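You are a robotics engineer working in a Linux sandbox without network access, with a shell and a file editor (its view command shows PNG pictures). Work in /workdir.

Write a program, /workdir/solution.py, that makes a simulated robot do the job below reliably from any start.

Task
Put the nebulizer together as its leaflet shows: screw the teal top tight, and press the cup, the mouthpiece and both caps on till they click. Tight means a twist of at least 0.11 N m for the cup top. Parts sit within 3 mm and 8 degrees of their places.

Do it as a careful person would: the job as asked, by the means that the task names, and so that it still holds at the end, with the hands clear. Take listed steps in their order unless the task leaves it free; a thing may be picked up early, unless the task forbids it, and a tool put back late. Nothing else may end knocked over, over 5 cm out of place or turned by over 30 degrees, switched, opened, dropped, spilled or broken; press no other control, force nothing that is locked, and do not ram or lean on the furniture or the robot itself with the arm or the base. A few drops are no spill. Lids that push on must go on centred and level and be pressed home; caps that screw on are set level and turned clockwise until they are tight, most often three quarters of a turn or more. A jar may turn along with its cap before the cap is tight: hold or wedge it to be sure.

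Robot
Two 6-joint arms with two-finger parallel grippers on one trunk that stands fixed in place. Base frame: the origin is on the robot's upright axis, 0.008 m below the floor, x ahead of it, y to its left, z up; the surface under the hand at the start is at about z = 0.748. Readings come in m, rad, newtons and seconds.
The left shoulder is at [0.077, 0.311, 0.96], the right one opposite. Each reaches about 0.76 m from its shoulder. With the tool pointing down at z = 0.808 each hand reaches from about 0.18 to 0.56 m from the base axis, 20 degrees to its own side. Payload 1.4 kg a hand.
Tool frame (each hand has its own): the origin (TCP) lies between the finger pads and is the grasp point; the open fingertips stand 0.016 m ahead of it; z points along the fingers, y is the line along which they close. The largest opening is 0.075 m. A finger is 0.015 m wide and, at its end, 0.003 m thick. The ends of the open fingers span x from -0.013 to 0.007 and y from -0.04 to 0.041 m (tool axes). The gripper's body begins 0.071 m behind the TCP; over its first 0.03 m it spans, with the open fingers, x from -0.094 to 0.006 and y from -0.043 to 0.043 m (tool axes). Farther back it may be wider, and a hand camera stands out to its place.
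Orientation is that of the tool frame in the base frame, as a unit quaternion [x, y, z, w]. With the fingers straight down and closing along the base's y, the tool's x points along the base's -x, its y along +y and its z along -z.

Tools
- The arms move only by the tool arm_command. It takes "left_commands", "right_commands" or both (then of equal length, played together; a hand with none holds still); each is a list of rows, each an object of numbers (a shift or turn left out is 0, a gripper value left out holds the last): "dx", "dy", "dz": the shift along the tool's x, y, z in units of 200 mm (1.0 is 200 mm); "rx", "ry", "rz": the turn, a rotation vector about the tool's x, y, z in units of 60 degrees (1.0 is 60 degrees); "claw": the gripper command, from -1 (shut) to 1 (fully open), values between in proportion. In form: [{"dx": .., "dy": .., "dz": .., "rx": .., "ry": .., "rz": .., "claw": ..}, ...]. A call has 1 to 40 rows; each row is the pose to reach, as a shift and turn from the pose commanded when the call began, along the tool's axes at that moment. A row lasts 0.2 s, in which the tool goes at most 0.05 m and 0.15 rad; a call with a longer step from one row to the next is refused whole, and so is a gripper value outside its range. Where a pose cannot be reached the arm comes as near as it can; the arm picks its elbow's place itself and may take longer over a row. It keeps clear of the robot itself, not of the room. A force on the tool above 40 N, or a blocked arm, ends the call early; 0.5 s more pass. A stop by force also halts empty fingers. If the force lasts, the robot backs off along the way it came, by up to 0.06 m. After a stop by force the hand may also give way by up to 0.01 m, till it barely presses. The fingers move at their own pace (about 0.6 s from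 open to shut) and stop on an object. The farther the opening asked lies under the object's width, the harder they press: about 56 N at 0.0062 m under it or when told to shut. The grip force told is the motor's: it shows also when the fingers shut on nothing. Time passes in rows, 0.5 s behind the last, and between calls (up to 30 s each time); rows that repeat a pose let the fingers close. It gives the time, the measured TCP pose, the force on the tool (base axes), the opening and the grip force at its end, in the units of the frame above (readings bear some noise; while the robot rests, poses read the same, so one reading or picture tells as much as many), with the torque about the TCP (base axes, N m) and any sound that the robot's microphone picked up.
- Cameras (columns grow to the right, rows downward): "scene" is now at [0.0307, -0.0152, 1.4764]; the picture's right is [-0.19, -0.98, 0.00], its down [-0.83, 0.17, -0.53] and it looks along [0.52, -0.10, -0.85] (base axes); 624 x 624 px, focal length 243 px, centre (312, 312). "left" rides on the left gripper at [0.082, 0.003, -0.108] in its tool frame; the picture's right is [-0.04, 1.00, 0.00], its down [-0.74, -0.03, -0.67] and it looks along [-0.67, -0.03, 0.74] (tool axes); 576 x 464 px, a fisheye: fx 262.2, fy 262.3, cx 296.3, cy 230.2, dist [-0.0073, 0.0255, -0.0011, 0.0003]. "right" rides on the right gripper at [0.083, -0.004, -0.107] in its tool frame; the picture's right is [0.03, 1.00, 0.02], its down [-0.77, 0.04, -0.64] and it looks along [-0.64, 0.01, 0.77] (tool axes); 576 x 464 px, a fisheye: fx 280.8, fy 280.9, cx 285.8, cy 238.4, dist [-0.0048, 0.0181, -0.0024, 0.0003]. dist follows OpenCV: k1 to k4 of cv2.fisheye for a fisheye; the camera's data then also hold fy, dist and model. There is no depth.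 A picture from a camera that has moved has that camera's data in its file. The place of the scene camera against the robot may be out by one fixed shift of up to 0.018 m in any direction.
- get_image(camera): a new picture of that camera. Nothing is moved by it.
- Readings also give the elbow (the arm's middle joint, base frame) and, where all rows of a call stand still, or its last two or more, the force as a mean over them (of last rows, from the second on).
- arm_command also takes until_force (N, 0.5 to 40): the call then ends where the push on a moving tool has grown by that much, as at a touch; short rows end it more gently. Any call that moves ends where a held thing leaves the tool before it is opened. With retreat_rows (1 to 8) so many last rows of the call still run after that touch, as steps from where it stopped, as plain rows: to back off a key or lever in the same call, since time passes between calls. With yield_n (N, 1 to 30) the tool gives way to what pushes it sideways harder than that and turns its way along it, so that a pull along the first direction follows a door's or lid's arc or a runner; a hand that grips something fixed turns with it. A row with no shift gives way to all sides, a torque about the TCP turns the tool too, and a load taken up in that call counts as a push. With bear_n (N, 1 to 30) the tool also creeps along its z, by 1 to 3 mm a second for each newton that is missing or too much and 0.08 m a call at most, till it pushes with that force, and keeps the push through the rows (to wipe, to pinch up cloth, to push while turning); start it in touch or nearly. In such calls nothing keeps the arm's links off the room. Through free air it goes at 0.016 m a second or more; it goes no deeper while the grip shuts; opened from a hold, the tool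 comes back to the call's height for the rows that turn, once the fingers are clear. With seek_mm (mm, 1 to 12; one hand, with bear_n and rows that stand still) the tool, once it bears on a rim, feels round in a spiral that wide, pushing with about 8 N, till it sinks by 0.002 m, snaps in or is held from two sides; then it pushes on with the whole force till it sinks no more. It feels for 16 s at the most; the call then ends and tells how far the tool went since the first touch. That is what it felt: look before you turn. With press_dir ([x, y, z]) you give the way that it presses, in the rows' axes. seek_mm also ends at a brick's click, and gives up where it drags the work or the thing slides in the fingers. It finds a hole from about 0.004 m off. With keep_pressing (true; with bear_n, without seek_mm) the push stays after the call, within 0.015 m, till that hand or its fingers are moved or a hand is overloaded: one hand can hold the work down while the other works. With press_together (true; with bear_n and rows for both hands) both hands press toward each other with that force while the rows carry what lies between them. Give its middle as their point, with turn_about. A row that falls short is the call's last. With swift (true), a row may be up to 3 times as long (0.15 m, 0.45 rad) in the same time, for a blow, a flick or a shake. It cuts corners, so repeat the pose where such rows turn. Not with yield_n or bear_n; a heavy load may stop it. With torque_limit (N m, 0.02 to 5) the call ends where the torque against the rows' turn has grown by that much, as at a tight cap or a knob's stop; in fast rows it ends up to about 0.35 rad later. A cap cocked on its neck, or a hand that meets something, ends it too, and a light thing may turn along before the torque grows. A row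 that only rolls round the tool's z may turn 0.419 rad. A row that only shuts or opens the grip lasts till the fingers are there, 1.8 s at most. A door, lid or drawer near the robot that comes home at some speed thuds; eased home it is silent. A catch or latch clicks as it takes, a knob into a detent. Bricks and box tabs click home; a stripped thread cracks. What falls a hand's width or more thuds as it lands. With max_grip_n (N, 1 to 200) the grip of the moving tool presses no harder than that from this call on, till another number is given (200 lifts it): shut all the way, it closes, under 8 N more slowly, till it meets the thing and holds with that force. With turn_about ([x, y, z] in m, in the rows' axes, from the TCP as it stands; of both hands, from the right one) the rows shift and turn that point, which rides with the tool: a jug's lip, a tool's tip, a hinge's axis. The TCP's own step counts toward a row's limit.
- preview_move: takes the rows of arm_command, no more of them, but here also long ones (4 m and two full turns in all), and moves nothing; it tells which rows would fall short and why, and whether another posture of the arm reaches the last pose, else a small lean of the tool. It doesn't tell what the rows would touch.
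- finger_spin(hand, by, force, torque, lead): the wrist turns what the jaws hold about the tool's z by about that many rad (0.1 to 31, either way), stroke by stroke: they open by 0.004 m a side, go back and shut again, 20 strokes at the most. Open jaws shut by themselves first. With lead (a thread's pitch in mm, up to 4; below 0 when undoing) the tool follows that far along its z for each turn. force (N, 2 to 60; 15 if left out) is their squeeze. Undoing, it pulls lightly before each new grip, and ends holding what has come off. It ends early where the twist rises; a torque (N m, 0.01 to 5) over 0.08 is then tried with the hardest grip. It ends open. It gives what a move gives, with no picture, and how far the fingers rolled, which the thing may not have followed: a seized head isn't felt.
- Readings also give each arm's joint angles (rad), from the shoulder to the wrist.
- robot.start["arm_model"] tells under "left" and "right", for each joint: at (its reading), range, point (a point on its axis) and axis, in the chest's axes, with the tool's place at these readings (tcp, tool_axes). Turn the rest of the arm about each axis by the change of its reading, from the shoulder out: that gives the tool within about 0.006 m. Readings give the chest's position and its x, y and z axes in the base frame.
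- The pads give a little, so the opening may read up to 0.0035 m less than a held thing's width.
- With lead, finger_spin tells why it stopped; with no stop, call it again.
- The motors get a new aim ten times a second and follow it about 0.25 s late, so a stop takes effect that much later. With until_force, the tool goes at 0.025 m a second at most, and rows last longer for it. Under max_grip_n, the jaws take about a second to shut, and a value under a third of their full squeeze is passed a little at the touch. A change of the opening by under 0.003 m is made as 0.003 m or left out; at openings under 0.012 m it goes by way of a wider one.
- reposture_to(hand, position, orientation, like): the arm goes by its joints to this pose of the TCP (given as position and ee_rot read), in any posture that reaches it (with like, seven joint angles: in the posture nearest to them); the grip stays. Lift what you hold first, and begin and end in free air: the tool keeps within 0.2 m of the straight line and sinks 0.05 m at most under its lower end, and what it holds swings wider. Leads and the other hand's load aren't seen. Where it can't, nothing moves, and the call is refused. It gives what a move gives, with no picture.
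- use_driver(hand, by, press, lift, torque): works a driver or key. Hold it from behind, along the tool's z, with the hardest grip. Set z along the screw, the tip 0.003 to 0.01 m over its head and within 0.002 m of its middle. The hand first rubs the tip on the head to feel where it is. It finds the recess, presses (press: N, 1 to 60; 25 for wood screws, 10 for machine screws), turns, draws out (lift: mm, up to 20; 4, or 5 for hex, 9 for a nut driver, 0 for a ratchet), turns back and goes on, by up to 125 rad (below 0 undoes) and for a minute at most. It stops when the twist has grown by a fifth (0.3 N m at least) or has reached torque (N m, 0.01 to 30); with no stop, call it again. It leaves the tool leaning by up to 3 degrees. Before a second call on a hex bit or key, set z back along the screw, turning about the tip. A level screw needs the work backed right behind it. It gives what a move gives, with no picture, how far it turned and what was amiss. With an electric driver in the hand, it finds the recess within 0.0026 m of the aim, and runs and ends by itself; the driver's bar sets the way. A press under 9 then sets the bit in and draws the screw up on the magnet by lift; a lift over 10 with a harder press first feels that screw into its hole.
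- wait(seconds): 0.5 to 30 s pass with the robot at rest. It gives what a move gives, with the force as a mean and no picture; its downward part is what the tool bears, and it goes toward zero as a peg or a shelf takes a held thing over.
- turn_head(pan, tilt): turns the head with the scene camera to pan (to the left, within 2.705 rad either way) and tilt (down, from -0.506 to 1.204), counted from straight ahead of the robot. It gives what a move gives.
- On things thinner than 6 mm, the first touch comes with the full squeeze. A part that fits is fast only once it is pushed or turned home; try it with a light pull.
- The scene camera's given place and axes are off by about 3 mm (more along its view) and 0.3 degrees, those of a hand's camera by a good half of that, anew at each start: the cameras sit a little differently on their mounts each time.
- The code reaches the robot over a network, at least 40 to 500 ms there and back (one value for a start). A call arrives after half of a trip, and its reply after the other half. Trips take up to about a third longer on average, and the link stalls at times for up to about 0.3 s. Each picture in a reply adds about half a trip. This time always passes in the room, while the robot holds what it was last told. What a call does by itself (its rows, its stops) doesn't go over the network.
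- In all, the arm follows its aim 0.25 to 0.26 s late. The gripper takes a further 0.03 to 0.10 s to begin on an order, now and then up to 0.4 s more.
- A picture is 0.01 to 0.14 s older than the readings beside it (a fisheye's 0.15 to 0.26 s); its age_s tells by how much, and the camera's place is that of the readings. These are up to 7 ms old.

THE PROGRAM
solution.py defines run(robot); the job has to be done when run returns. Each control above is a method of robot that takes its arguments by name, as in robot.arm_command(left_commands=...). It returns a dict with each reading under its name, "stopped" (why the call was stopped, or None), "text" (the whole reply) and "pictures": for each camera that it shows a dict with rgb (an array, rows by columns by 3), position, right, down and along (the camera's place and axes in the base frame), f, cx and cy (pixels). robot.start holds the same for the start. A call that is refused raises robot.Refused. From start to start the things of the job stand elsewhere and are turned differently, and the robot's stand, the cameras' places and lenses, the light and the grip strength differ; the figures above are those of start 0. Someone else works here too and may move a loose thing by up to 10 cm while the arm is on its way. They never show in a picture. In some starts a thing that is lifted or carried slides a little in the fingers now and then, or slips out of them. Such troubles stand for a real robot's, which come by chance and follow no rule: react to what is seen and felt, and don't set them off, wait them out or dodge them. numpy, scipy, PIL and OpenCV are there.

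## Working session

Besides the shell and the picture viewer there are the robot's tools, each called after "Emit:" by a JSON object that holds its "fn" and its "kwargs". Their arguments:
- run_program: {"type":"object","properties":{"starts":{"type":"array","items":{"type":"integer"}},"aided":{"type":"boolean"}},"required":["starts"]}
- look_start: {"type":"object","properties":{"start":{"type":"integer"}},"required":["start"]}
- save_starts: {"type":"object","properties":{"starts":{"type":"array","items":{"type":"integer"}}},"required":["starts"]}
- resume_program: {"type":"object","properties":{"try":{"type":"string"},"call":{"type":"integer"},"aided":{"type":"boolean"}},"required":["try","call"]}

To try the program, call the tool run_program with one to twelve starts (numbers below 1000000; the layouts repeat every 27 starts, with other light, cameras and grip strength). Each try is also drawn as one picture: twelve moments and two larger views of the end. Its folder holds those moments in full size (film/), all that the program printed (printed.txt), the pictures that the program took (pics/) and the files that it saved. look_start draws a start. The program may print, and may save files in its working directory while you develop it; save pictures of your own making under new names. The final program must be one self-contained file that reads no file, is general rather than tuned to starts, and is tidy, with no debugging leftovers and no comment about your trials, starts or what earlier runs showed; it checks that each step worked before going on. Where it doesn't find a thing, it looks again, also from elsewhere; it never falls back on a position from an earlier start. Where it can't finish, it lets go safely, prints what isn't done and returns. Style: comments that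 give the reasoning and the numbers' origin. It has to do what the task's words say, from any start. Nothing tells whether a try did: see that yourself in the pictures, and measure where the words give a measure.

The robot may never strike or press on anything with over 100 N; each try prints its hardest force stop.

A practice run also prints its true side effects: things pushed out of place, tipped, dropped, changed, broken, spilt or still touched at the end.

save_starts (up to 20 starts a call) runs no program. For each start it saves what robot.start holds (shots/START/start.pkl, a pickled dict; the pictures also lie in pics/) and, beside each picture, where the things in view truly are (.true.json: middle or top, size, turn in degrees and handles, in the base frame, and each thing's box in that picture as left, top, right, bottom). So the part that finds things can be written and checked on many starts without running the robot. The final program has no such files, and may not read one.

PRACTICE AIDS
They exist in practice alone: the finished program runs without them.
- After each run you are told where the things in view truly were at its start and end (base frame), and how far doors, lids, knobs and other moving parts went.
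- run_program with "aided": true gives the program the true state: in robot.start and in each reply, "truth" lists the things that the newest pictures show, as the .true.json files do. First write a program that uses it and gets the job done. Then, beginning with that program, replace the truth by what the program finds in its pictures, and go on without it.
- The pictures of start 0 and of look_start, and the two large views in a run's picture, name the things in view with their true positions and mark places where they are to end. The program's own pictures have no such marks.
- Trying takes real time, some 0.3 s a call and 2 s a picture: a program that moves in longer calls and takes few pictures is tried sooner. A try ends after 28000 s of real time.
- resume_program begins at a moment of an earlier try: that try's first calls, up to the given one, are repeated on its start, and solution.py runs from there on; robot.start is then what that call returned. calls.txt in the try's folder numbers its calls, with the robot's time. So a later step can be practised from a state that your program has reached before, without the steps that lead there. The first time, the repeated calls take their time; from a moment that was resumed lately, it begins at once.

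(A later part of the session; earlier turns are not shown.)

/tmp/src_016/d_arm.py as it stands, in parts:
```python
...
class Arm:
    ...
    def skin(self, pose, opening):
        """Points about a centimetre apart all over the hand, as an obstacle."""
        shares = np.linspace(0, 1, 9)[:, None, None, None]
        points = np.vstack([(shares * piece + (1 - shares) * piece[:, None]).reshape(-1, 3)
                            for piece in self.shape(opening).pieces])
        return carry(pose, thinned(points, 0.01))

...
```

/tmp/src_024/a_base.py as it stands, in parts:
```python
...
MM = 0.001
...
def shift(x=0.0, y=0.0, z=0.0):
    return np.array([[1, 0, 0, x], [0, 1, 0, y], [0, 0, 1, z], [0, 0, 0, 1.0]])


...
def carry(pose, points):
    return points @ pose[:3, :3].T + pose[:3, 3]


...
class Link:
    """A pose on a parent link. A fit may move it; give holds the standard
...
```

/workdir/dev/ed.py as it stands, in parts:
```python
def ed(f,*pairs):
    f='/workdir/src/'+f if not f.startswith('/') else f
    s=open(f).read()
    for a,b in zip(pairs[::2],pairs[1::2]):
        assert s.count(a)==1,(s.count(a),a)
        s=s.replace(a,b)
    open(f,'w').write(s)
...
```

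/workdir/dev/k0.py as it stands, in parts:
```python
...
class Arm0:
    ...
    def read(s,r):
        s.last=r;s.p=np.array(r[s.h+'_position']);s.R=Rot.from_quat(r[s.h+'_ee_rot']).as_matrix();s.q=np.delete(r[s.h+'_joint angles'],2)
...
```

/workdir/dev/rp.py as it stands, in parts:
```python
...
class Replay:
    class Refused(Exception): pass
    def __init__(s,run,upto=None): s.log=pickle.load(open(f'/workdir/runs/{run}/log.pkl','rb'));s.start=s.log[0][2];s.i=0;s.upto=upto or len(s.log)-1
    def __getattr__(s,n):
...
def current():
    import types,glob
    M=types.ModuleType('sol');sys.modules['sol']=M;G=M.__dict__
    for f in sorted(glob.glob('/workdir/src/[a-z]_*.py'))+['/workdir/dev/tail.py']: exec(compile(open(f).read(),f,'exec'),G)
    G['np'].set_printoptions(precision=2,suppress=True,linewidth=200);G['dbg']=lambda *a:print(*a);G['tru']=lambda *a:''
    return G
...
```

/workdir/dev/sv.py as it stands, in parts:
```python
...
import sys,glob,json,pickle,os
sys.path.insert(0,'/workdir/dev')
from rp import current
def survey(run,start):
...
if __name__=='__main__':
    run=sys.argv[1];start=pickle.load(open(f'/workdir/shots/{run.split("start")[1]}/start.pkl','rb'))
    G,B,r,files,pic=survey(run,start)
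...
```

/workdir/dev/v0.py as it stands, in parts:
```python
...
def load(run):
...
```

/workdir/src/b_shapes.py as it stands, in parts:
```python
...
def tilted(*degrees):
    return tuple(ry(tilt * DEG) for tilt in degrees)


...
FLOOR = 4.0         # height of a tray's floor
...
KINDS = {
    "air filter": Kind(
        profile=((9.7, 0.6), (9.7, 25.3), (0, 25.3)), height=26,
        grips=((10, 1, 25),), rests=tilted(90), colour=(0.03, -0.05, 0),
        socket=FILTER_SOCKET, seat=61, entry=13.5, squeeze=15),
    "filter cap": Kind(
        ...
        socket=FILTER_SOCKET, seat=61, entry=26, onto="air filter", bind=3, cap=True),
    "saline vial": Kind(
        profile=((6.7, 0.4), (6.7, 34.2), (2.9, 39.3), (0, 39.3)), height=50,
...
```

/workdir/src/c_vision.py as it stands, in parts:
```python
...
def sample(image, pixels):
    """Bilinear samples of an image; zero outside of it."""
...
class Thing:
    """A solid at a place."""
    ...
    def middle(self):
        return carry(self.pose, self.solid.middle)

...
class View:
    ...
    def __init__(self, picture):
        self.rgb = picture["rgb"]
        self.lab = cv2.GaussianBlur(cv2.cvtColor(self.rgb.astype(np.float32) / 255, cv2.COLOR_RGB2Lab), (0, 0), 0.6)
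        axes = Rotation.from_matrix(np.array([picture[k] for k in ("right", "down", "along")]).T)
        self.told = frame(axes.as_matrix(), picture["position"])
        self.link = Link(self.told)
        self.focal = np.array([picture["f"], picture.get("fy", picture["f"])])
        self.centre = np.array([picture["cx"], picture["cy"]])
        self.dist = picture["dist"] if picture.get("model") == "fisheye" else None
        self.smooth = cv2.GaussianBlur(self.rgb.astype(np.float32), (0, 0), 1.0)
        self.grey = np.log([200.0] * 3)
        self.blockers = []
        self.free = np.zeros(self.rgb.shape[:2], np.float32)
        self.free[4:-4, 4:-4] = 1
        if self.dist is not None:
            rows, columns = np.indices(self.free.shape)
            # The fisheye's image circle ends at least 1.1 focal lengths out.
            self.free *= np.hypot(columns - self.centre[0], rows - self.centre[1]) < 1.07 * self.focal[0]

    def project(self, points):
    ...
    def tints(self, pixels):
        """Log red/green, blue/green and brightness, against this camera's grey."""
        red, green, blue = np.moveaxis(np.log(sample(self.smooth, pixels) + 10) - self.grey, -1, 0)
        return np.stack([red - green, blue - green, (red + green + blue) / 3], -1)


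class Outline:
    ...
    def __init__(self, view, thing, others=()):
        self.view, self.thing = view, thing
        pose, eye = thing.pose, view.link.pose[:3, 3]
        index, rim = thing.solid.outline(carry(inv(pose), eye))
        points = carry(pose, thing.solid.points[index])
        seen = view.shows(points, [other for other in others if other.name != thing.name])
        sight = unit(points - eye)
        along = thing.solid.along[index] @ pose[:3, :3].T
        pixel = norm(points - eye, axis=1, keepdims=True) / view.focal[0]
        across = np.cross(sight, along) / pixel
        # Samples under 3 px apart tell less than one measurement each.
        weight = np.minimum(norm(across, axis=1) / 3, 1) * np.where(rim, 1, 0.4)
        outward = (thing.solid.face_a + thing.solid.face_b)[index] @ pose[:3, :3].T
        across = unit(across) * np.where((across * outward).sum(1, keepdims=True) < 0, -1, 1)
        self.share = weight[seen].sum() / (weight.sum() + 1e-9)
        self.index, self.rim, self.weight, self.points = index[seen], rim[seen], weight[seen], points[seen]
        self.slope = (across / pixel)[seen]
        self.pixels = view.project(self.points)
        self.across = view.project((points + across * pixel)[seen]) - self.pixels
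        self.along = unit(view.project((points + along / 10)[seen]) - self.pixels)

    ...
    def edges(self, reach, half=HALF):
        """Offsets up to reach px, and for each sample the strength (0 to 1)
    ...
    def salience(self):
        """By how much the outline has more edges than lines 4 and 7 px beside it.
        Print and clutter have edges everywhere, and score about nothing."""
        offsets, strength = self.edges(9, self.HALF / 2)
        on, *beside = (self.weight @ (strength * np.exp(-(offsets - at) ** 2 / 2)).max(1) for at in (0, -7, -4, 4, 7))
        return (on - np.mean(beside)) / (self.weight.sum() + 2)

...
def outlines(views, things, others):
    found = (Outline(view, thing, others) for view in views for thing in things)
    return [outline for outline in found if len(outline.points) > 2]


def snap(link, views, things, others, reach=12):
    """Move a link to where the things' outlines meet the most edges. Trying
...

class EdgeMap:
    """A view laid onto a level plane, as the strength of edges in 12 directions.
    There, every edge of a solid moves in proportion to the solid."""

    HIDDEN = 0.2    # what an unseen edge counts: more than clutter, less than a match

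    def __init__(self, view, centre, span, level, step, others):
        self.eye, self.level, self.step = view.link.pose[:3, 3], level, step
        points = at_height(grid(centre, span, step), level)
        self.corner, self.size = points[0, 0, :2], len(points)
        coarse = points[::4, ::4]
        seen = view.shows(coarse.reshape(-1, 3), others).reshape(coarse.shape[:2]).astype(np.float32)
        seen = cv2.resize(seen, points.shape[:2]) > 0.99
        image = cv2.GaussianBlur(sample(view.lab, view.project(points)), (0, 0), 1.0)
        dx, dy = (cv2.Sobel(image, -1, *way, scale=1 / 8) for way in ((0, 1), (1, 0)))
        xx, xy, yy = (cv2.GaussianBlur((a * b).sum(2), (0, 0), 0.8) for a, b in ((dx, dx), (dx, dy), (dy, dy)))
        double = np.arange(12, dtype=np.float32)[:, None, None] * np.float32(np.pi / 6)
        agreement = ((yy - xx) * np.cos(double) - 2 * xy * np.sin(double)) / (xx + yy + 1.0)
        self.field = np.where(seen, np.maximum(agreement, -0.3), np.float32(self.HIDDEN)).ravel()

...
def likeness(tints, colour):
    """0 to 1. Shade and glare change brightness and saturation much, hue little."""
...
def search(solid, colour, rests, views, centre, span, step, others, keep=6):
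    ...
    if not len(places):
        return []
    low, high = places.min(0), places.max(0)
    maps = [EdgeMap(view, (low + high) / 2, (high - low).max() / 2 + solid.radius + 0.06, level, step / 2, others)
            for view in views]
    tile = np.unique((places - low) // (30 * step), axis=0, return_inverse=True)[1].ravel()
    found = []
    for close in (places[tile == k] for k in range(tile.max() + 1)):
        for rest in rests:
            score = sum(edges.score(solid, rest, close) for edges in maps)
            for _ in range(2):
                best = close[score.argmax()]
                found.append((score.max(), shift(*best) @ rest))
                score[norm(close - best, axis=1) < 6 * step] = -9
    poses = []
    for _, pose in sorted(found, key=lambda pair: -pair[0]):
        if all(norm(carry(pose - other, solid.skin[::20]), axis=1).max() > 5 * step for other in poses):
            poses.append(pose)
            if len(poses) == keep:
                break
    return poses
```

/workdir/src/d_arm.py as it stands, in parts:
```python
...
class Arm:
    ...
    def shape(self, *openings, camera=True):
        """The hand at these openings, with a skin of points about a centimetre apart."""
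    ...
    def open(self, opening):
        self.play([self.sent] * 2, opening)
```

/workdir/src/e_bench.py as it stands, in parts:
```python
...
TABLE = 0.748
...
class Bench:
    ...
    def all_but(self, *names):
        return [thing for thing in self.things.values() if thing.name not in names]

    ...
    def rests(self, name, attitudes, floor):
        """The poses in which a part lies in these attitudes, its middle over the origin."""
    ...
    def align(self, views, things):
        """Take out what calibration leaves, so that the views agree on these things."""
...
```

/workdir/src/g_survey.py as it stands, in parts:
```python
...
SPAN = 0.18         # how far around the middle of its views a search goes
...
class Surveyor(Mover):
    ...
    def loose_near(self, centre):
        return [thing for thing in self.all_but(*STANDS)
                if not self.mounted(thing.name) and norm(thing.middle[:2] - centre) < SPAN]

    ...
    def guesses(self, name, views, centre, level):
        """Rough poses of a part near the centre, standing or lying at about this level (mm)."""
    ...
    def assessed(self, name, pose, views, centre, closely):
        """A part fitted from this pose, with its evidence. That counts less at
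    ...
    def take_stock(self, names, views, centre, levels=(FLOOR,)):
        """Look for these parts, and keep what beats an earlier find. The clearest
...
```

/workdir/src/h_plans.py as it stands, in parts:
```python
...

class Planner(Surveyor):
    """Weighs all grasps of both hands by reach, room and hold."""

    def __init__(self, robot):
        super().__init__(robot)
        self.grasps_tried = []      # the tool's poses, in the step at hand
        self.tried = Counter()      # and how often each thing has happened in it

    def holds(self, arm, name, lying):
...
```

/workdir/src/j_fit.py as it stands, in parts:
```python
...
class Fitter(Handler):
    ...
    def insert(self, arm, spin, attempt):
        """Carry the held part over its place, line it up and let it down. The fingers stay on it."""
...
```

View /tmp/a.png

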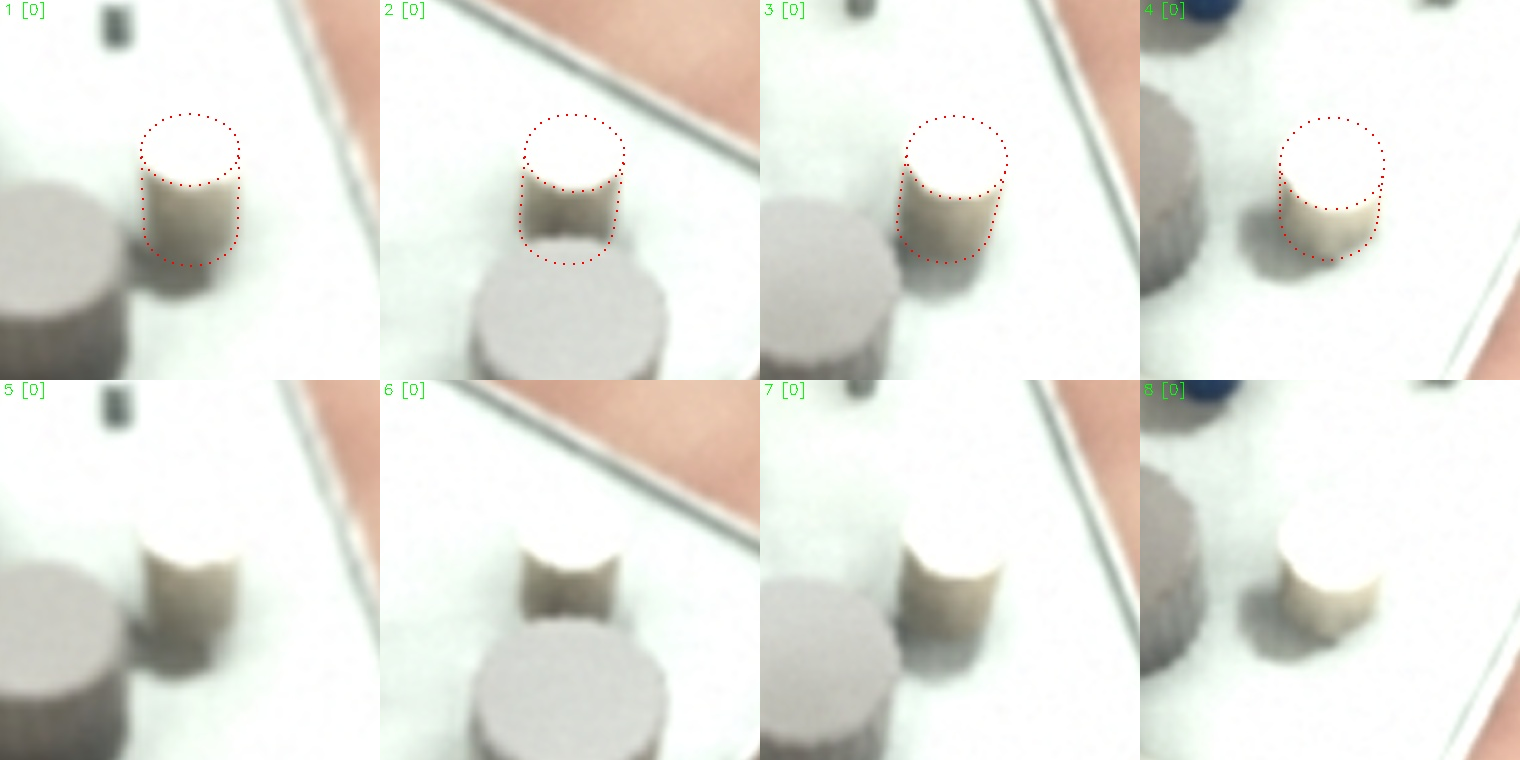

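Emit:
{"fn": "save_starts", "kwargs": {"starts": [243,244,245,246,247,248,249,250,251,252,253,254,255,256,257,258,259,260,261,262]}}

```text
shots/243: start.pkl, pics/000_scene.true.json, pics/000_right.true.json, pics/000_left.true.json
shots/244: start.pkl, pics/000_scene.true.json, pics/000_right.true.json, pics/000_left.true.json
shots/245: start.pkl, pics/000_scene.true.json, pics/000_right.true.json, pics/000_left.true.json
shots/246: start.pkl, pics/000_scene.true.json, pics/000_right.true.json, pics/000_left.true.json
shots/247: start.pkl, pics/000_scene.true.json, pics/000_right.true.json, pics/000_left.true.json
shots/248: start.pkl, pics/000_scene.true.json, pics/000_right.true.json, pics/000_left.true.json
shots/249: start.pkl, pics/000_scene.true.json, pics/000_right.true.json, pics/000_left.true.json
shots/250: start.pkl, pics/000_scene.true.json, pics/000_right.true.json, pics/000_left.true.json
shots/251: start.pkl, pics/000_scene.true.json, pics/000_right.true.json, pics/000_left.true.json
shots/252: start.pkl, pics/000_scene.true.json, pics/000_right.true.json, pics/000_left.true.json
shots/253: start.pkl, pics/000_scene.true.json, pics/000_right.true.json, pics/000_left.true.json
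shots/254: start.pkl, pics/000_scene.true.json, pics/000_right.true.json, pics/000_left.true.json
shots/255: start.pkl, pics/000_scene.true.json, pics/000_right.true.json, pics/000_left.true.json
shots/256: start.pkl, pics/000_scene.true.json, pics/000_right.true.json, pics/000_left.true.json
shots/257: start.pkl, pics/000_scene.true.json, pics/000_right.true.json, pics/000_left.true.json
shots/258: start.pkl, pics/000_scene.true.json, pics/000_right.true.json, pics/000_left.true.json
shots/259: start.pkl, pics/000_scene.true.json, pics/000_right.true.json, pics/000_left.true.json
shots/260: start.pkl, pics/000_scene.true.json, pics/000_right.true.json, pics/000_left.true.json
shots/261: start.pkl, pics/000_scene.true.json, pics/000_right.true.json, pics/000_left.true.json
shots/262: start.pkl, pics/000_scene.true.json, pics/000_right.true.json, pics/000_left.true.json
```

Emit:
{"fn": "save_starts", "kwargs": {"starts": [263,265,266,267,268,269,216,217,218,219,220,221,222,223,224,225,226,227,228,229]}}

```text
shots/263: start.pkl, pics/000_scene.true.json, pics/000_right.true.json, pics/000_left.true.json
shots/265: start.pkl, pics/000_scene.true.json, pics/000_right.true.json, pics/000_left.true.json
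shots/266: start.pkl, pics/000_scene.true.json, pics/000_right.true.json, pics/000_left.true.json
shots/267: start.pkl, pics/000_scene.true.json, pics/000_right.true.json, pics/000_left.true.json
shots/268: start.pkl, pics/000_scene.true.json, pics/000_right.true.json, pics/000_left.true.json
shots/269: start.pkl, pics/000_scene.true.json, pics/000_right.true.json, pics/000_left.true.json
shots/216: start.pkl, pics/000_scene.true.json, pics/000_right.true.json, pics/000_left.true.json
shots/217: start.pkl, pics/000_scene.true.json, pics/000_right.true.json, pics/000_left.true.json
shots/218: start.pkl, pics/000_scene.true.json, pics/000_right.true.json, pics/000_left.true.json
shots/219: start.pkl, pics/000_scene.true.json, pics/000_right.true.json, pics/000_left.true.json
shots/220: start.pkl, pics/000_scene.true.json, pics/000_right.true.json, pics/000_left.true.json
shots/221: start.pkl, pics/000_scene.true.json, pics/000_right.true.json, pics/000_left.true.json
shots/222: start.pkl, pics/000_scene.true.json, pics/000_right.true.json, pics/000_left.true.json
shots/223: start.pkl, pics/000_scene.true.json, pics/000_right.true.json, pics/000_left.true.json
shots/224: start.pkl, pics/000_scene.true.json, pics/000_right.true.json, pics/000_left.true.json
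shots/225: start.pkl, pics/000_scene.true.json, pics/000_right.true.json, pics/000_left.true.json
shots/226: start.pkl, pics/000_scene.true.json, pics/000_right.true.json, pics/000_left.true.json
shots/227: start.pkl, pics/000_scene.true.json, pics/000_right.true.json, pics/000_left.true.json
shots/228: start.pkl, pics/000_scene.true.json, pics/000_right.true.json, pics/000_left.true.json
shots/229: start.pkl, pics/000_scene.true.json, pics/000_right.true.json, pics/000_left.true.json
```

Emit:
{"fn": "save_starts", "kwargs": {"starts": [230,231,232,233,234,235,237,238,239,240,241,242]}}

```text
shots/230: start.pkl, pics/000_scene.true.json, pics/000_right.true.json, pics/000_left.true.json
shots/231: start.pkl, pics/000_scene.true.json, pics/000_right.true.json, pics/000_left.true.json
shots/232: start.pkl, pics/000_scene.true.json, pics/000_right.true.json, pics/000_left.true.json
shots/233: start.pkl, pics/000_scene.true.json, pics/000_right.true.json, pics/000_left.true.json
shots/234: start.pkl, pics/000_scene.true.json, pics/000_right.true.json, pics/000_left.true.json
shots/235: start.pkl, pics/000_scene.true.json, pics/000_right.true.json, pics/000_left.true.json
shots/237: start.pkl, pics/000_scene.true.json, pics/000_right.true.json, pics/000_left.true.json
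shots/238: start.pkl, pics/000_scene.true.json, pics/000_right.true.json, pics/000_left.true.json
shots/239: start.pkl, pics/000_scene.true.json, pics/000_right.true.json, pics/000_left.true.json
shots/240: start.pkl, pics/000_scene.true.json, pics/000_right.true.json, pics/000_left.true.json
shots/241: start.pkl, pics/000_scene.true.json, pics/000_right.true.json, pics/000_left.true.json
shots/242: start.pkl, pics/000_scene.true.json, pics/000_right.true.json, pics/000_left.true.json
```

```bash
cd /workdir; python - <<'E'
# how burnt is each hand camera in the survey pictures
import glob,cv2,numpy as np
R=[]
for d in sorted(glob.glob('runs/02[0-9]_*')+glob.glob('runs/03[3-5]_*')):
    o=[]
    for s in('left','right'):
        F=sorted(glob.glob(d+f'/pics/*_{s}.png'))
        if len(F)<10: break
        im=cv2.imread(F[8])[60:200,190:390];o.append((im.min(2)>=250).mean())
    if len(o)==2: R.append((d[5:],*np.round(o,2)))
print(len(R))
print([(r[0],float(r[1])) for r in sorted(R,key=lambda r:-r[1])[:14]]);print([(r[0],float(r[2])) for r in sorted(R,key=lambda r:-r[2])[:14]])
E
```

```text
120
[('035_start264', 0.21), ('022_start105', 0.19), ('023_start105', 0.19), ('028_start234', 0.17), ('024_start177', 0.12), ('026_start177', 0.12), ('022_start48', 0.11), ('035_start266', 0.02), ('020_start65', 0.01), ('021_start78', 0.01), ('021_start85', 0.01), ('022_start102', 0.01), ('022_start78', 0.01), ('022_start85', 0.01)]
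[('022_start48', 0.27), ('024_start177', 0.16), ('025_start149', 0.12), ('023_start149', 0.11), ('023_start105', 0.05), ('023_start144', 0.05), ('026_start177', 0.05), ('021_start77', 0.04), ('033_start251', 0.04), ('035_start262', 0.04), ('023_start140', 0.03), ('026_start140', 0.03), ('021_start71', 0.02), ('022_start105', 0.02)]
```

```bash
cd /workdir; mkdir -p /tmp/ss; cat > dev/snap.py <<'E'
# snapshots before each take_stock of a run's survey, and what the survey finds: snap.py RUN
import sys,pickle,os,copy,io,contextlib;sys.path.insert(0,'/workdir/dev')
import sv,rp
run=sys.argv[1];cur=rp.current;k=[0];out=[]
class P(pickle.Pickler):
    def persistent_id(s,o): return 'x' if type(o).__name__=='R' else None
def patched():
    G=cur();old=G['Surveyor'].take_stock
    def ts(self,names,views,centre):
        P(open(f'/tmp/ss/{run}_{k[0]}.pkl','wb')).dump((self,views,centre));k[0]+=1;out.append('||');old(self,names,views,centre)
    G['Surveyor'].take_stock=ts
    G['dbg']=lambda *a:out.append('%s %.2f'%(a[1][:3],a[2])) if a[0]=='find' else None
    return G
sv.current=patched
f=f'/workdir/runs/{run}/log.pkl'
start=pickle.load(open(f,'rb'))[0][2] if os.path.exists(f) else pickle.load(open(f'/workdir/shots/{run.split("start")[1]}/start.pkl','rb'))
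G,B,*_=sv.survey(run,start)
pickle.dump({t.name:(t.pose,t.middle,t.evidence) for t in B.things.values()},open(f'/tmp/ss/{run}_found.pkl','wb'))
print(run,*out)
E
export OMP_NUM_THREADS=1 OPENBLAS_NUM_THREADS=1; (echo 023_start105 026_start177 022_start48 025_start149 023_start144 | tr ' ' '\n'; ls runs | grep -E "^0(2[789]|3[345])_") | xargs -P2 -n1 python dev/snap.py > /tmp/snap.txt 2>&1; cat /tmp/snap.txt
```

```text
Still running in the background as job /tmp/bash_jobs.1000/d97d74a315f8 (pid 18919).
```

```bash
sed 's/0\././g; s/^..._start//' /tmp/snap.txt
```

```text
177 || mis .57 fil .54 air .45 sal .42 || val .47 cup .38 med .35 mou .34 air .22
105 || mis .58 fil .47 air .45 sal .41 || val .45 cup .35 mou .32 med .31 air .22
48 || mis .47 fil .44 sal .38 air .34 || val .60 cup .43 mou .31 med .26 air .20 sal .19
149 || mis .54 fil .44 air .42 sal .31 || val .60 cup .46 mou .43 med .34 air .27
216 || mis .51 air .46 fil .45 sal .38 || val .57 mou .36 cup .34 med .33 air .25 fil .23
144 || mis .50 sal .42 air .38 fil .35 || val .62 cup .44 mou .39 med .28
218 || mis .56 fil .49 air .41 sal .35 || val .49 cup .38 mou .36 med .36
217 || fil .47 mis .47 sal .45 air .42 || val .59 cup .38 mou .35 med .31
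220 || mis .53 air .49 fil .47 sal .42 || val .59 cup .42 mou .40 med .29 air .27 fil .21
219 || mis .50 fil .45 air .43 sal .29 || val .53 mou .38 cup .40 med .34 air .26
221 || air .45 mis .44 sal .40 fil .38 || val .55 cup .46 mou .40 med .37 air .29 fil .23
222 || mis .47 fil .42 air .41 sal .39 || val .49 cup .38 med .38 mou .38 air .23
223 || mis .53 air .46 fil .44 sal .26 med .19 || val .56 mou .41 cup .38 med .36 air .25
224 || mis .52 air .47 fil .42 sal .41 || mou .44 val .39 med .36 cup .34
225 || mis .54 sal .46 air .42 fil .39 || val .60 cup .40 mou .39 med .36 air .21
226 || mis .56 fil .48 air .45 sal .42 || val .59 med .36 cup .33 mou .32 air .20
227 || mis .57 fil .42 air .42 sal .40 || cup .42 val .37 med .35 mou .35 air .25
228 || mis .54 sal .43 fil .42 air .40 || val .53 cup .36 mou .36 air .33 med .33
230 || mis .55 fil .46 air .45 sal .33 || val .58 cup .45 mou .37 med .34 air .21
229 || mis .54 sal .44 fil .44 air .42 || val .61 cup .42 mou .36 med .25 air .21
231 || mis .59 fil .48 air .43 sal .42 || val .47 cup .40 med .35 mou .36 air .24
232 || mis .54 air .43 fil .40 sal .41 || val .51 cup .38 mou .38 med .38 air .24
233 || mis .45 air .46 fil .44 sal .32 || val .58 cup .41 mou .39 med .37
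234 || mis .48 fil .49 air .42 sal .29 || val .56 cup .42 mou .37 med .37 air .23
235 || mis .48 fil .45 sal .46 air .43 || val .50 cup .41 mou .37 med .37 air .23
236 || mis .49 air .49 fil .49 sal .42 || val .52 med .39 cup .41 mou .31 air .22
237 || mis .54 fil .44 air .45 sal .40 || val .61 cup .43 med .34 mou .34 fil .26 air .19
238 || mis .54 fil .45 sal .43 air .43 || val .53 mou .40 cup .38 med .34
239 || mis .53 fil .51 air .47 sal .43 || val .58 cup .39 mou .37 med .28 air .20 fil .19
240 || mis .55 fil .43 air .42 sal .42 || mou .38 cup .42 med .37 val .54 air .22
241 || mis .55 fil .42 air .40 sal .39 || val .45 med .41 mou .39 cup .38 air .23
242 || mis .57 sal .44 fil .42 air .38 || val .59 cup .44 mou .37 med .34
243 || mis .50 air .41 fil .41 sal .39 || val .59 cup .39 mou .37 med .35 air .29 sal .19
244 || mis .54 fil .45 sal .43 air .41 || val .57 cup .38 mou .29
245 || mis .55 fil .45 air .42 sal .30 || val .51 mou .39 cup .38 med .34 air .21
246 || fil .50 mis .46 air .41 sal .27 || val .52 mou .43 med .38 cup .38 air .19
247 || mis .53 fil .43 sal .42 air .40 || val .59 cup .40 med .34 mou .33 air .24
248 || mis .53 air .42 fil .41 sal .34 || val .57 cup .43 mou .39 med .35 sal .22 fil .22 air .25
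249 || mis .49 fil .43 air .42 sal .42 || val .52 cup .44 mou .45 med .38
250 || mis .54 air .41 fil .39 sal .25 || val .57 mou .37 cup .32 med .31 air .27
251 || mis .55 fil .46 air .45 sal .43 || val .44 mou .40 cup .36 med .36 air .23
252 || mis .50 air .45 sal .43 fil .39 || val .58 mou .42 cup .43 med .36 air .20
253 || mis .50 fil .42 sal .40 air .30 || val .56 med .37 mou .35 cup .33 air .23
254 || mis .57 fil .48 sal .43 air .42 || val .42 cup .42 med .32 mou .32 air .22 sal .19
255 || mis .56 fil .46 air .46 sal .45 || val .54 cup .35 mou .34 air .33 med .30 fil .20
256 || mis .53 air .41 sal .41 fil .40 || val .58 cup .40 mou .36 med .32
257 || mis .57 fil .43 air .41 sal .31 || val .61 cup .46 mou .39 med .29 air .22 fil .19
258 || mis .56 fil .54 sal .41 air .41 || val .48 cup .41 mou .37 med .36 air .27
259 || mis .59 fil .42 sal .41 air .41 || val .49 mou .36 cup .35 med .35
260 || mis .57 fil .44 air .41 sal .26 || val .58 cup .40 med .37 mou .31 air .20
261 || mis .49 fil .45 air .43 sal .37 || val .52 cup .35 mou .35 med .33 air .22
262 || mis .50 air .43 fil .41 sal .41 || val .53 cup .39 mou .37 med .37 air .21
263 || mis .49 fil .48 air .45 sal .40 || val .54 med .39 cup .36 mou .33 air .21
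264 || mis .54 fil .47 sal .39 air .20 || val .59 cup .43 mou .37 med .32 fil .28 air .22
265 || mis .51 air .41 fil .41 sal .39 || val .54 mou .41 cup .39 med .35 air .21
266 || mis .57 fil .45 air .43 sal .38 || val .61 cup .44 mou .42 med .34 air .26
267 || mis .52 air .44 fil .41 sal .40 || cup .40 med .37 val .55 mou .36 air .28 sal .19
268 || mis .56 fil .44 air .45 sal .44 || val .47 med .38 cup .38 mou .38 air .22
269 || mis .57 sal .46 fil .44 air .43 || val .59 cup .40 mou .33 med .30 fil .23 air .21
```

```bash
cd /tmp; cat > /workdir/dev/ss.py <<'E'
import sys,types,glob;sys.path.insert(0,'/workdir/dev')
from rp import *
G=current();G['dbg']=lambda *a:None;G['LOG']=types.SimpleNamespace(log=[0],truth={});globals().update({k:v for k,v in G.items() if not k.startswith('__')})
class U(pickle.Unpickler):
    def persistent_load(s,p): return None
def snapshot(start,side):
    f=glob.glob(f'/tmp/ss/*start{start}_{side}.pkl')[0]
    return *U(open(f,'rb')).load(),pickle.load(open(f[:-5]+'found.pkl','rb'))
STARTS=sorted(int(f.split('start')[1].split('_')[0]) for f in glob.glob('/tmp/ss/*found.pkl'))
def show(rows,n=380):
    os.chdir('/tmp');R=[]
    for views,things,others,on in rows:
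        G['draw'].k=0;G['draw'](views,things,others,on,n);R.append(np.hstack([cv2.imread('/tmp/d%03d.jpg'%(k+1)) for k in range(len(views))]))
    cv2.imwrite('/tmp/a.png',np.vstack(R))
E
cat > /tmp/t2.py <<'E'
import sys;sys.path.insert(0,'/workdir/dev')
from ss import *
B,views,centre,F=snapshot(244,1);F2=snapshot(217,1)[3];n='medicine cup'
for m in('valve cap','cup top','mouthpiece'): B.things[m]=Thing(m,B.solids[m],Link(F[m][0]))
B.align(views,B.loose_near(centre))
for pose in B.guesses(n,views,centre,FLOOR):
    p=B.assessed(n,pose,views,centre,False);print(p.middle*1e3,p.pose[:3,2],round(p.evidence,2))
p=B.assessed(n,F['right tray'][0]@inv(F2['right tray'][0])@F2[n][0],views,centre,True);print('true',p.middle*1e3,p.pose[:3,2],p.evidence)
for l in outlines(views,[p],B.all_but()):
    t=l.view.tints((l.pixels-3*l.across)[l.rim]);c=l.view.tints(l.view.project(p.middle[None]))
    print('%.2f sal %.2f like %.2f'%(l.share,l.salience(),likeness(t,KINDS[n].colour).mean()),t.mean(0),'centre',c,likeness(c,KINDS[n].colour).round(3))
show([(views,[p],B.all_but(),p),(views,[],B.all_but(),p)])
E
python /tmp/t2.py
```

```text
[ 615.14 -294.91  773.95] [0.02 0.02 1.  ] 0.04
[ 630.78 -260.61  774.79] [ 0.03 -0.01  1.  ] 0.05
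[ 631.72 -294.09  774.64] [0.01 0.   1.  ] 0.01
[ 448.85 -136.7   773.89] [ 0.02 -0.02  1.  ] 0.0
[ 602.4  -290.89  774.8 ] [-0.03  0.02  1.  ] 0.03
[ 464.69 -146.6   773.88] [-0.02 -0.01  1.  ] 0.0
[ 456.91 -314.17  778.57] [-0.02 -0.02  1.  ] 0.0
[ 437.16 -211.8   778.92] [-0.04 -0.02  1.  ] 0.05
[ 625.58 -289.61  774.42] [-0.   -0.03 -1.  ] 0.01
[ 459.19 -319.81  770.87] [-0.48 -0.88 -0.01] 0.12
[ 640.88 -257.97  775.24] [ 0.01  0.   -1.  ] -0.02
[ 617.03 -283.25  766.65] [-0.1  -0.99 -0.07] 0.09
[ 435.81 -199.81  770.13] [-0.86  0.5  -0.07] 0.11
[ 637.   -248.78  766.24] [-0.23 -0.97  0.01] 0.04
[ 445.22 -199.25  771.24] [-0.99  0.13  0.01] 0.04
[ 640.71 -253.82  767.45] [ 1.   -0.02  0.  ] -0.03
true [ 426.55 -248.92  770.62] [ 0.82 -0.57 -0.  ] 0.2451348647032262
1.00 sal 0.23 like 0.93 [ 0.01 -0.01  0.01] centre [[0.   0.01 0.06]] [0.92]
1.00 sal 0.28 like 0.94 [0.01 0.   0.06] centre [[0.01 0.01 0.1 ]] [0.92]
1.00 sal 0.28 like 0.94 [0.01 0.   0.05] centre [[0.01 0.02 0.09]] [0.89]
1.00 sal 0.28 like 0.92 [0.01 0.01 0.05] centre [[0.   0.02 0.09]] [0.87]
```

View /tmp/a.png

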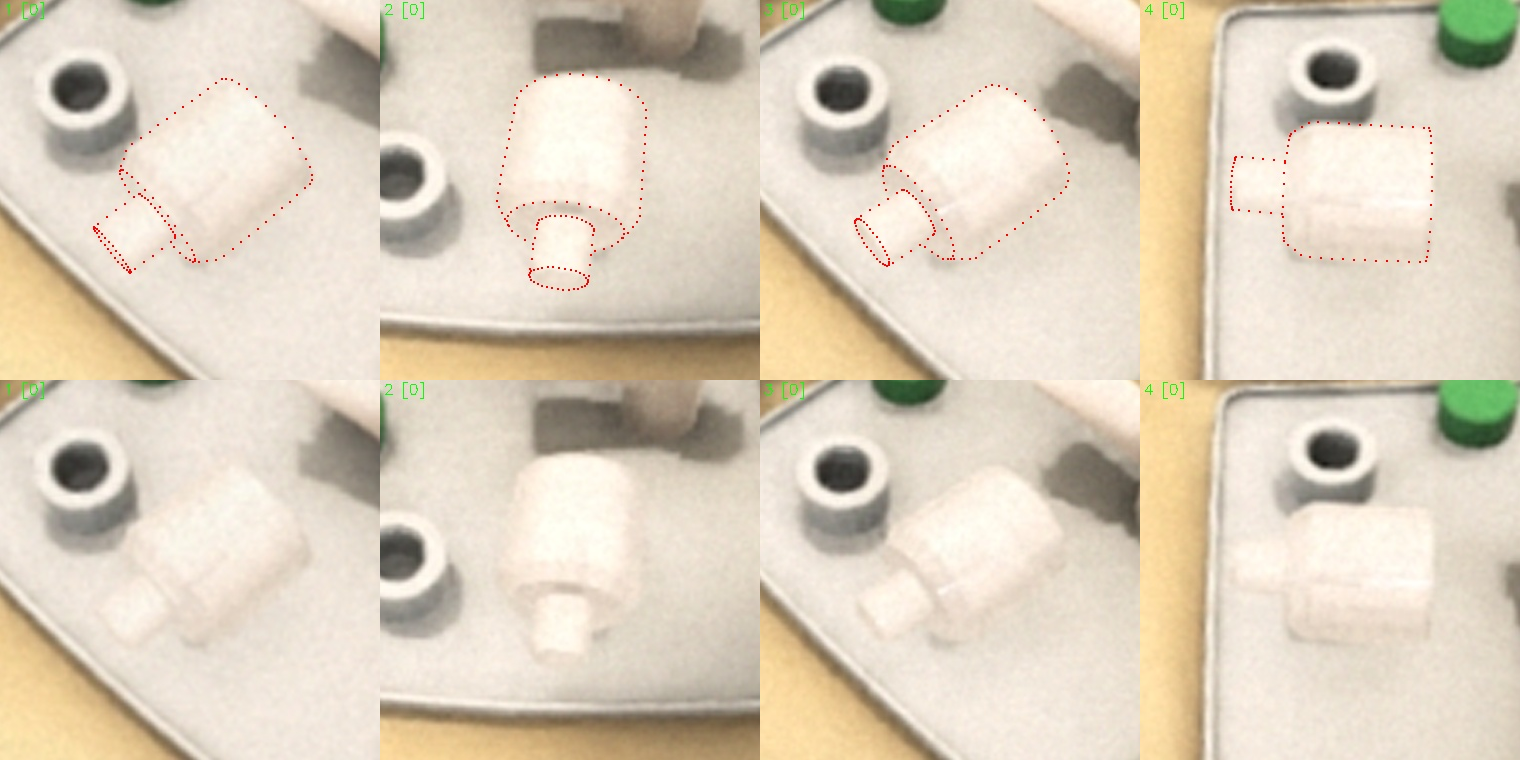

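```bash
cd /tmp; cat > /tmp/fix.py <<'E'
import sys;sys.path.insert(0,'/workdir/dev')
from ss import *
def put(s,n,p):
    f=glob.glob(f'/tmp/ss/*start{s}_found.pkl')[0];F=pickle.load(open(f,'rb'));F[n]=(p.pose,p.middle,p.evidence);pickle.dump(F,open(f,'wb'));print(p.evidence)
B,views,centre,F=snapshot(244,1);F2=snapshot(217,1)[3];n='medicine cup'
put(244,n,B.assessed(n,F['right tray'][0]@inv(F2['right tray'][0])@F2[n][0],views,centre,True))
B,views,centre,F=snapshot(264,0);put(264,'air filter',B.assessed('air filter',shift(.551,.1785,TABLE+.0038),views,centre,True))
E
python /tmp/fix.py; cat > /tmp/t3.py <<'E'
import sys,inspect;sys.path.insert(0,'/workdir/dev')
from ss import *
src=open('/workdir/src/c_vision.py').read();src=src[src.index('class EdgeMap'):]
V={}
for eps,blur in((1.0,1.0),(0.3,1.0),(0.1,1.0)):
    g=dict(G);exec(src.replace('xx + yy + 1.0',f'xx + yy + {eps}').replace('    poses = []\n','    return sorted(found, key=lambda pair: -pair[0])\n    poses = []\n'),g);V[eps,blur]=g['search']
R=[]
for s in STARTS[int(sys.argv[1])::2]:
  for side,names in enumerate((('air filter','saline vial'),('medicine cup','mouthpiece'))):
    B,views,centre,F=snapshot(s,side)
    for n in names:
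        T,mid,_=F[n];sol=B.solids[n];att=tilted(0) if T[2,2]>.8 else KINDS[n].rests
        if n=='mouthpiece' and T[2,2]>.8 and s%3: continue
        row=[]
        for k,f in V.items():
            L=f(sol,KINDS[n].colour,B.rests(n,att,TABLE+FLOOR*B.scale*MM),views,centre,SPAN,2.5*MM,B.all_but(n))
            for pen in(0,3):
                L2=sorted(((a/len(views)-pen*max(0,norm(carry(p,sol.middle)[:2]-centre)-.12),p) for a,p in L),key=lambda x:-x[0]);P=[];rank=99
                for a,p in L2:
                    if all(norm(carry(p-o,sol.skin[::20]),axis=1).max()>12.5*MM for o in P):
                        c=p[:3,2]@T[:3,2]
                        if norm((carry(p,sol.middle)-mid)[:2])<5.5*MM and (abs(c) if n=='air filter' else c)>.94: rank=len(P);break
                        P.append(p)
                        if len(P)>40: break
                row.append(rank)
        if max(row)>1: print(s,n,round(T[2,2]),row,flush=True)
E
export OMP_NUM_THREADS=1 OPENBLAS_NUM_THREADS=1; time (python /tmp/t3.py 0 > /tmp/o0 & python /tmp/t3.py 1 >/tmp/o1; wait); cat /tmp/o0 /tmp/o1
```

```text
0.24507026171484939
0.2109832671564046
48 medicine cup 0 [5, 5, 1, 1, 0, 0]
219 saline vial 1 [0, 0, 2, 0, 2, 0]
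243 medicine cup 0 [3, 3, 0, 0, 0, 0]
245 saline vial 1 [0, 0, 0, 0, 2, 0]
253 saline vial 1 [0, 0, 1, 0, 2, 0]
267 saline vial 1 [0, 0, 2, 0, 2, 0]
218 saline vial 1 [0, 0, 2, 0, 2, 0]
226 saline vial 1 [1, 0, 2, 0, 2, 0]
234 saline vial 1 [3, 0, 3, 0, 3, 0]
244 medicine cup 0 [12, 3, 0, 0, 0, 0]
250 saline vial 1 [0, 0, 3, 0, 4, 0]
256 saline vial 1 [1, 0, 1, 0, 2, 0]
258 saline vial 1 [0, 0, 1, 0, 2, 0]
264 air filter 1 [99, 99, 13, 10, 15, 11]
real	3m1.871s
user	5m39.166s
sys	0m4.257s
```

```bash
cd /tmp; cat > /tmp/t2.py <<'E'
import sys;sys.path.insert(0,'/workdir/dev')
from ss import *
rows=[]
for s in (228,255,221,243,267,258,220,250):
    B,views,centre,F=snapshot(s,1);n='air filter';B.things.pop(n)
    for m in('valve cap','cup top','mouthpiece','medicine cup','large stands'): B.things[m]=Thing(m,B.solids[m],Link(F[m][0]))
    B.align(views,B.loose_near(centre));B.take_stock([n],views,centre);p=B.things.get(n)
    if p:
        print(s,round(p.evidence,2),carry(inv(F['large stands'][0]),p.middle)/MM/B.scale,p.pose[2,2].round(1));rows.append((views,[p],B.all_but(),p))
    else: print(s,'none')
show(rows,190);im=cv2.imread('/tmp/a.png');h=(len(rows)+1)//2*190;im=np.vstack([im,np.zeros((2*h-len(im),760,3),np.uint8)]);cv2.imwrite('/tmp/a.png',np.hstack([im[:h],im[h:]]))
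E
python /tmp/t2.py
```

```text
228 0.27 [45.08 34.64 11.8 ] 0.0
255 0.25 [46.91 33.07 17.18] 1.0
221 none
243 0.29 [ 6.62 18.12 10.8 ] 0.0
267 0.28 [ 5.43 20.24 13.72] -0.0
258 0.27 [ 8.22 21.43 12.8 ] -0.0
220 none
250 0.22 [-67.96 -66.18   7.99] 0.0
```

View /tmp/a.png

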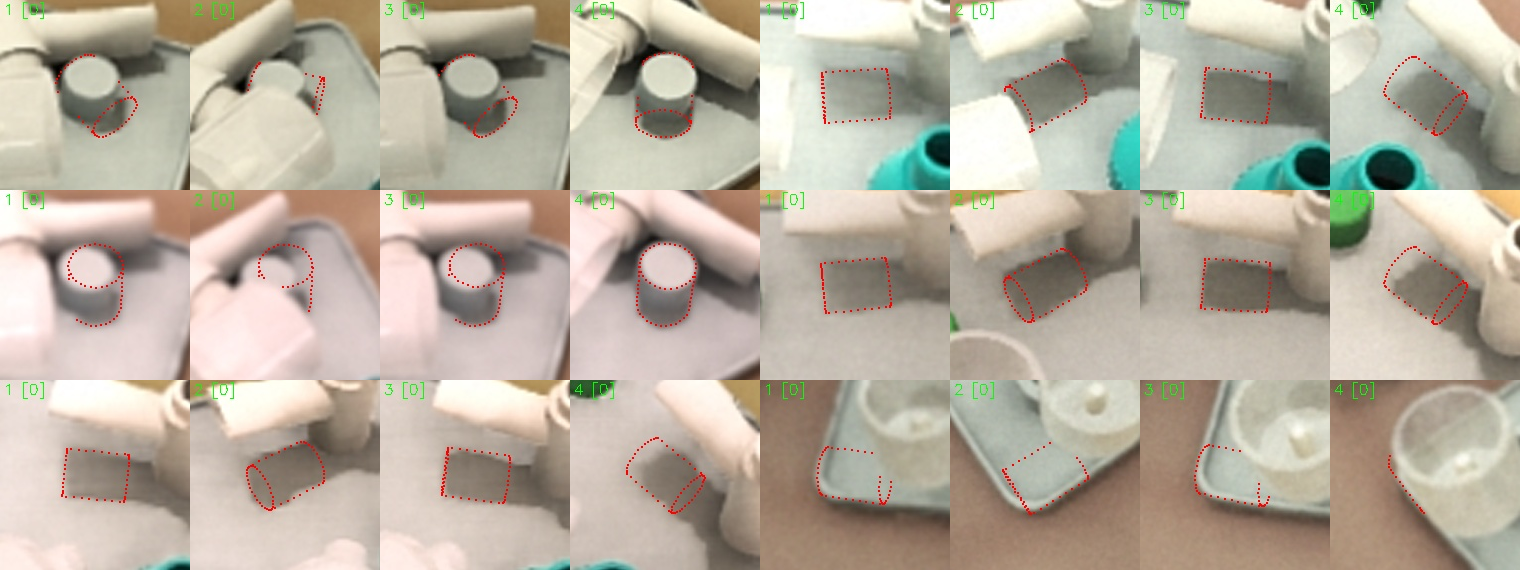

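```bash
cd /workdir; cp -r src /tmp/src_033; python - <<'E'
import sys;sys.path.insert(0,'dev')
from ed import *
ed('c_vision.py','''        self.grey = np.log([200.0] * 3)
''','''        self.grey = np.log([200.0] * 3)
        # Where all is overexposed, a white part has no edge against a white tray.
        self.burnt = cv2.erode((self.smooth.min(2) > 240).astype(np.float32), np.ones((3, 3)))
''','''        self.index, self.rim, self.weight, self.points = index[seen], rim[seen], weight[seen], points[seen]
        self.slope = (across / pixel)[seen]
        self.pixels = view.project(self.points)
''','''        self.index, self.rim, self.points = index[seen], rim[seen], points[seen]
        self.slope = (across / pixel)[seen]
        self.pixels = view.project(self.points)
        self.weight = weight[seen] * (1 - 0.8 * sample(view.burnt, self.pixels))
''','''        image = cv2.GaussianBlur(sample(view.lab, view.project(points)), (0, 0), 1.0)
''','''        image = cv2.GaussianBlur(sample(view.lab, pixels), (0, 0), 1.0)
''','''        seen = cv2.resize(seen, points.shape[:2]) > 0.99
''','''        pixels = view.project(points)
        seen = (cv2.resize(seen, points.shape[:2]) > 0.99) & (sample(view.burnt, pixels) < 0.5)
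''','xx + yy + 1.0','xx + yy + 0.2',
'''        for rest in rests:
            score = sum(edges.score(solid, rest, close) for edges in maps)
''','''        # The outskirts count less: there is clutter, and it is seen at a slant.
        remoteness = np.maximum(norm(close - centre, axis=1) / span - 2 / 3, 0) / 2
        for rest in rests:
            score = np.mean([edges.score(solid, rest, close) for edges in maps], 0) - remoteness
''')
E
grep -n "search(" src/*.py; grep -n "\.index" src/*.py
```

```text
src/c_vision.py:287:def search(solid, colour, rests, views, centre, span, step, others, keep=6):
src/e_bench.py:124:            for pose in search(self.compressor.solid, None, rests, [view], here[:2, 3], 0.14, 4 * MM, (), keep=4):
src/e_bench.py:161:        for pose in search(solid, PLATE_BLUE, rests, [view], (0.52, 0), 0.4, 5 * MM, (), keep=8):
src/e_bench.py:228:        poses = search(self.solids[name], None, rests, views, centre, 0.18, 4 * MM, [self.compressor], keep=4)
src/g_survey.py:53:            for pose in search(solid, KINDS[name].colour, self.rests(name, attitudes, floor), views, centre, SPAN,
src/c_vision.py:113:        self.index, self.rim, self.points = index[seen], rim[seen], points[seen]
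src/e_bench.py:93:        return twist(inv(tool) @ view.arm.true(view.read, state[:-4].reshape(2, -1)[self.arms.index(view.arm)]))
```

```bash
cd /workdir; python - <<'E'
import sys;sys.path.insert(0,'dev')
from ed import *
ed('c_vision.py','''        self.index, self.rim, self.points = index[seen], rim[seen], points[seen]
        self.slope = (across / pixel)[seen]
''','''        self.rim, self.points, self.slope = rim[seen], points[seen], (across / pixel)[seen]
''')
E
cat > /tmp/t2.py <<'E'
import sys;sys.path.insert(0,'/workdir/dev')
from ss import *
for s,side in eval(sys.argv[1]):
  for thr in (999,240):
    B,views,centre,F=snapshot(s,side);out=[]
    for v in views: v.burnt=cv2.erode((v.smooth.min(2) > thr).astype(np.float32), np.ones((3, 3)))
    G['dbg']=lambda *a:out.append('%s %.2f%s'%(a[1][:3],a[2],'' if norm(a[3]/1e3-F[a[1]][1])<.004 else 'X')) if a[0]=='find' else None
    B.take_stock(list(KINDS),views,centre)
    if side==0:
        p=B.things.pop('air filter',None);B.things['x']=Thing('x',B.solids['air filter'],Link(F['air filter'][0]));B.align=lambda *a:None;out.append('|');B.take_stock(['air filter'],views,centre)
    print(s,side,thr,*out,flush=True)
E
export OMP_NUM_THREADS=1 OPENBLAS_NUM_THREADS=1; python /tmp/t2.py "[(264,0),(105,0),(234,0),(177,0),(48,0)]" > /tmp/o0 & python /tmp/t2.py "[(48,1),(177,1),(149,1),(244,1),(105,1)]" >/tmp/o1; wait; cat /tmp/o0 /tmp/o1
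```

```text
264 0 999 mis 0.54 fil 0.47 sal 0.39 air 0.20X |
264 0 240 mis 0.54 fil 0.47 sal 0.39 air 0.24X med 0.21X | air 0.23X
105 0 999 mis 0.58 fil 0.47 air 0.45 sal 0.41 |
105 0 240 mis 0.58 fil 0.47 air 0.47 sal 0.42 mou 0.25X |
234 0 999 mis 0.48 fil 0.49 air 0.42 sal 0.29 |
234 0 240 mis 0.48 fil 0.48 air 0.45 sal 0.29 |
177 0 999 mis 0.57 fil 0.54 air 0.45 sal 0.42 |
177 0 240 mis 0.57 fil 0.54 air 0.44 sal 0.42 |
48 0 999 mis 0.47 fil 0.44 sal 0.38 air 0.34 |
48 0 240 mis 0.47 fil 0.44 air 0.39 sal 0.38 |
48 1 999 val 0.60 cup 0.43 mou 0.31 med 0.26 air 0.20X sal 0.19X
48 1 240 val 0.60 cup 0.43 mou 0.31 med 0.31 air 0.21X fil 0.20X sal 0.19X
177 1 999 val 0.47 cup 0.38 med 0.35 mou 0.34 air 0.22X
177 1 240 val 0.47 cup 0.38 med 0.38 mou 0.35 air 0.24X
149 1 999 val 0.60 cup 0.46 mou 0.43 med 0.34 air 0.27X
149 1 240 val 0.60 cup 0.46 mou 0.43 med 0.38 air 0.30X
244 1 999 val 0.57 cup 0.38 mou 0.29 med 0.25
244 1 240 val 0.57 cup 0.38 mou 0.29 med 0.25
105 1 999 val 0.45 cup 0.35 mou 0.32 med 0.31 air 0.22X
105 1 240 val 0.46 cup 0.35 med 0.34 mou 0.32 air 0.23X
```

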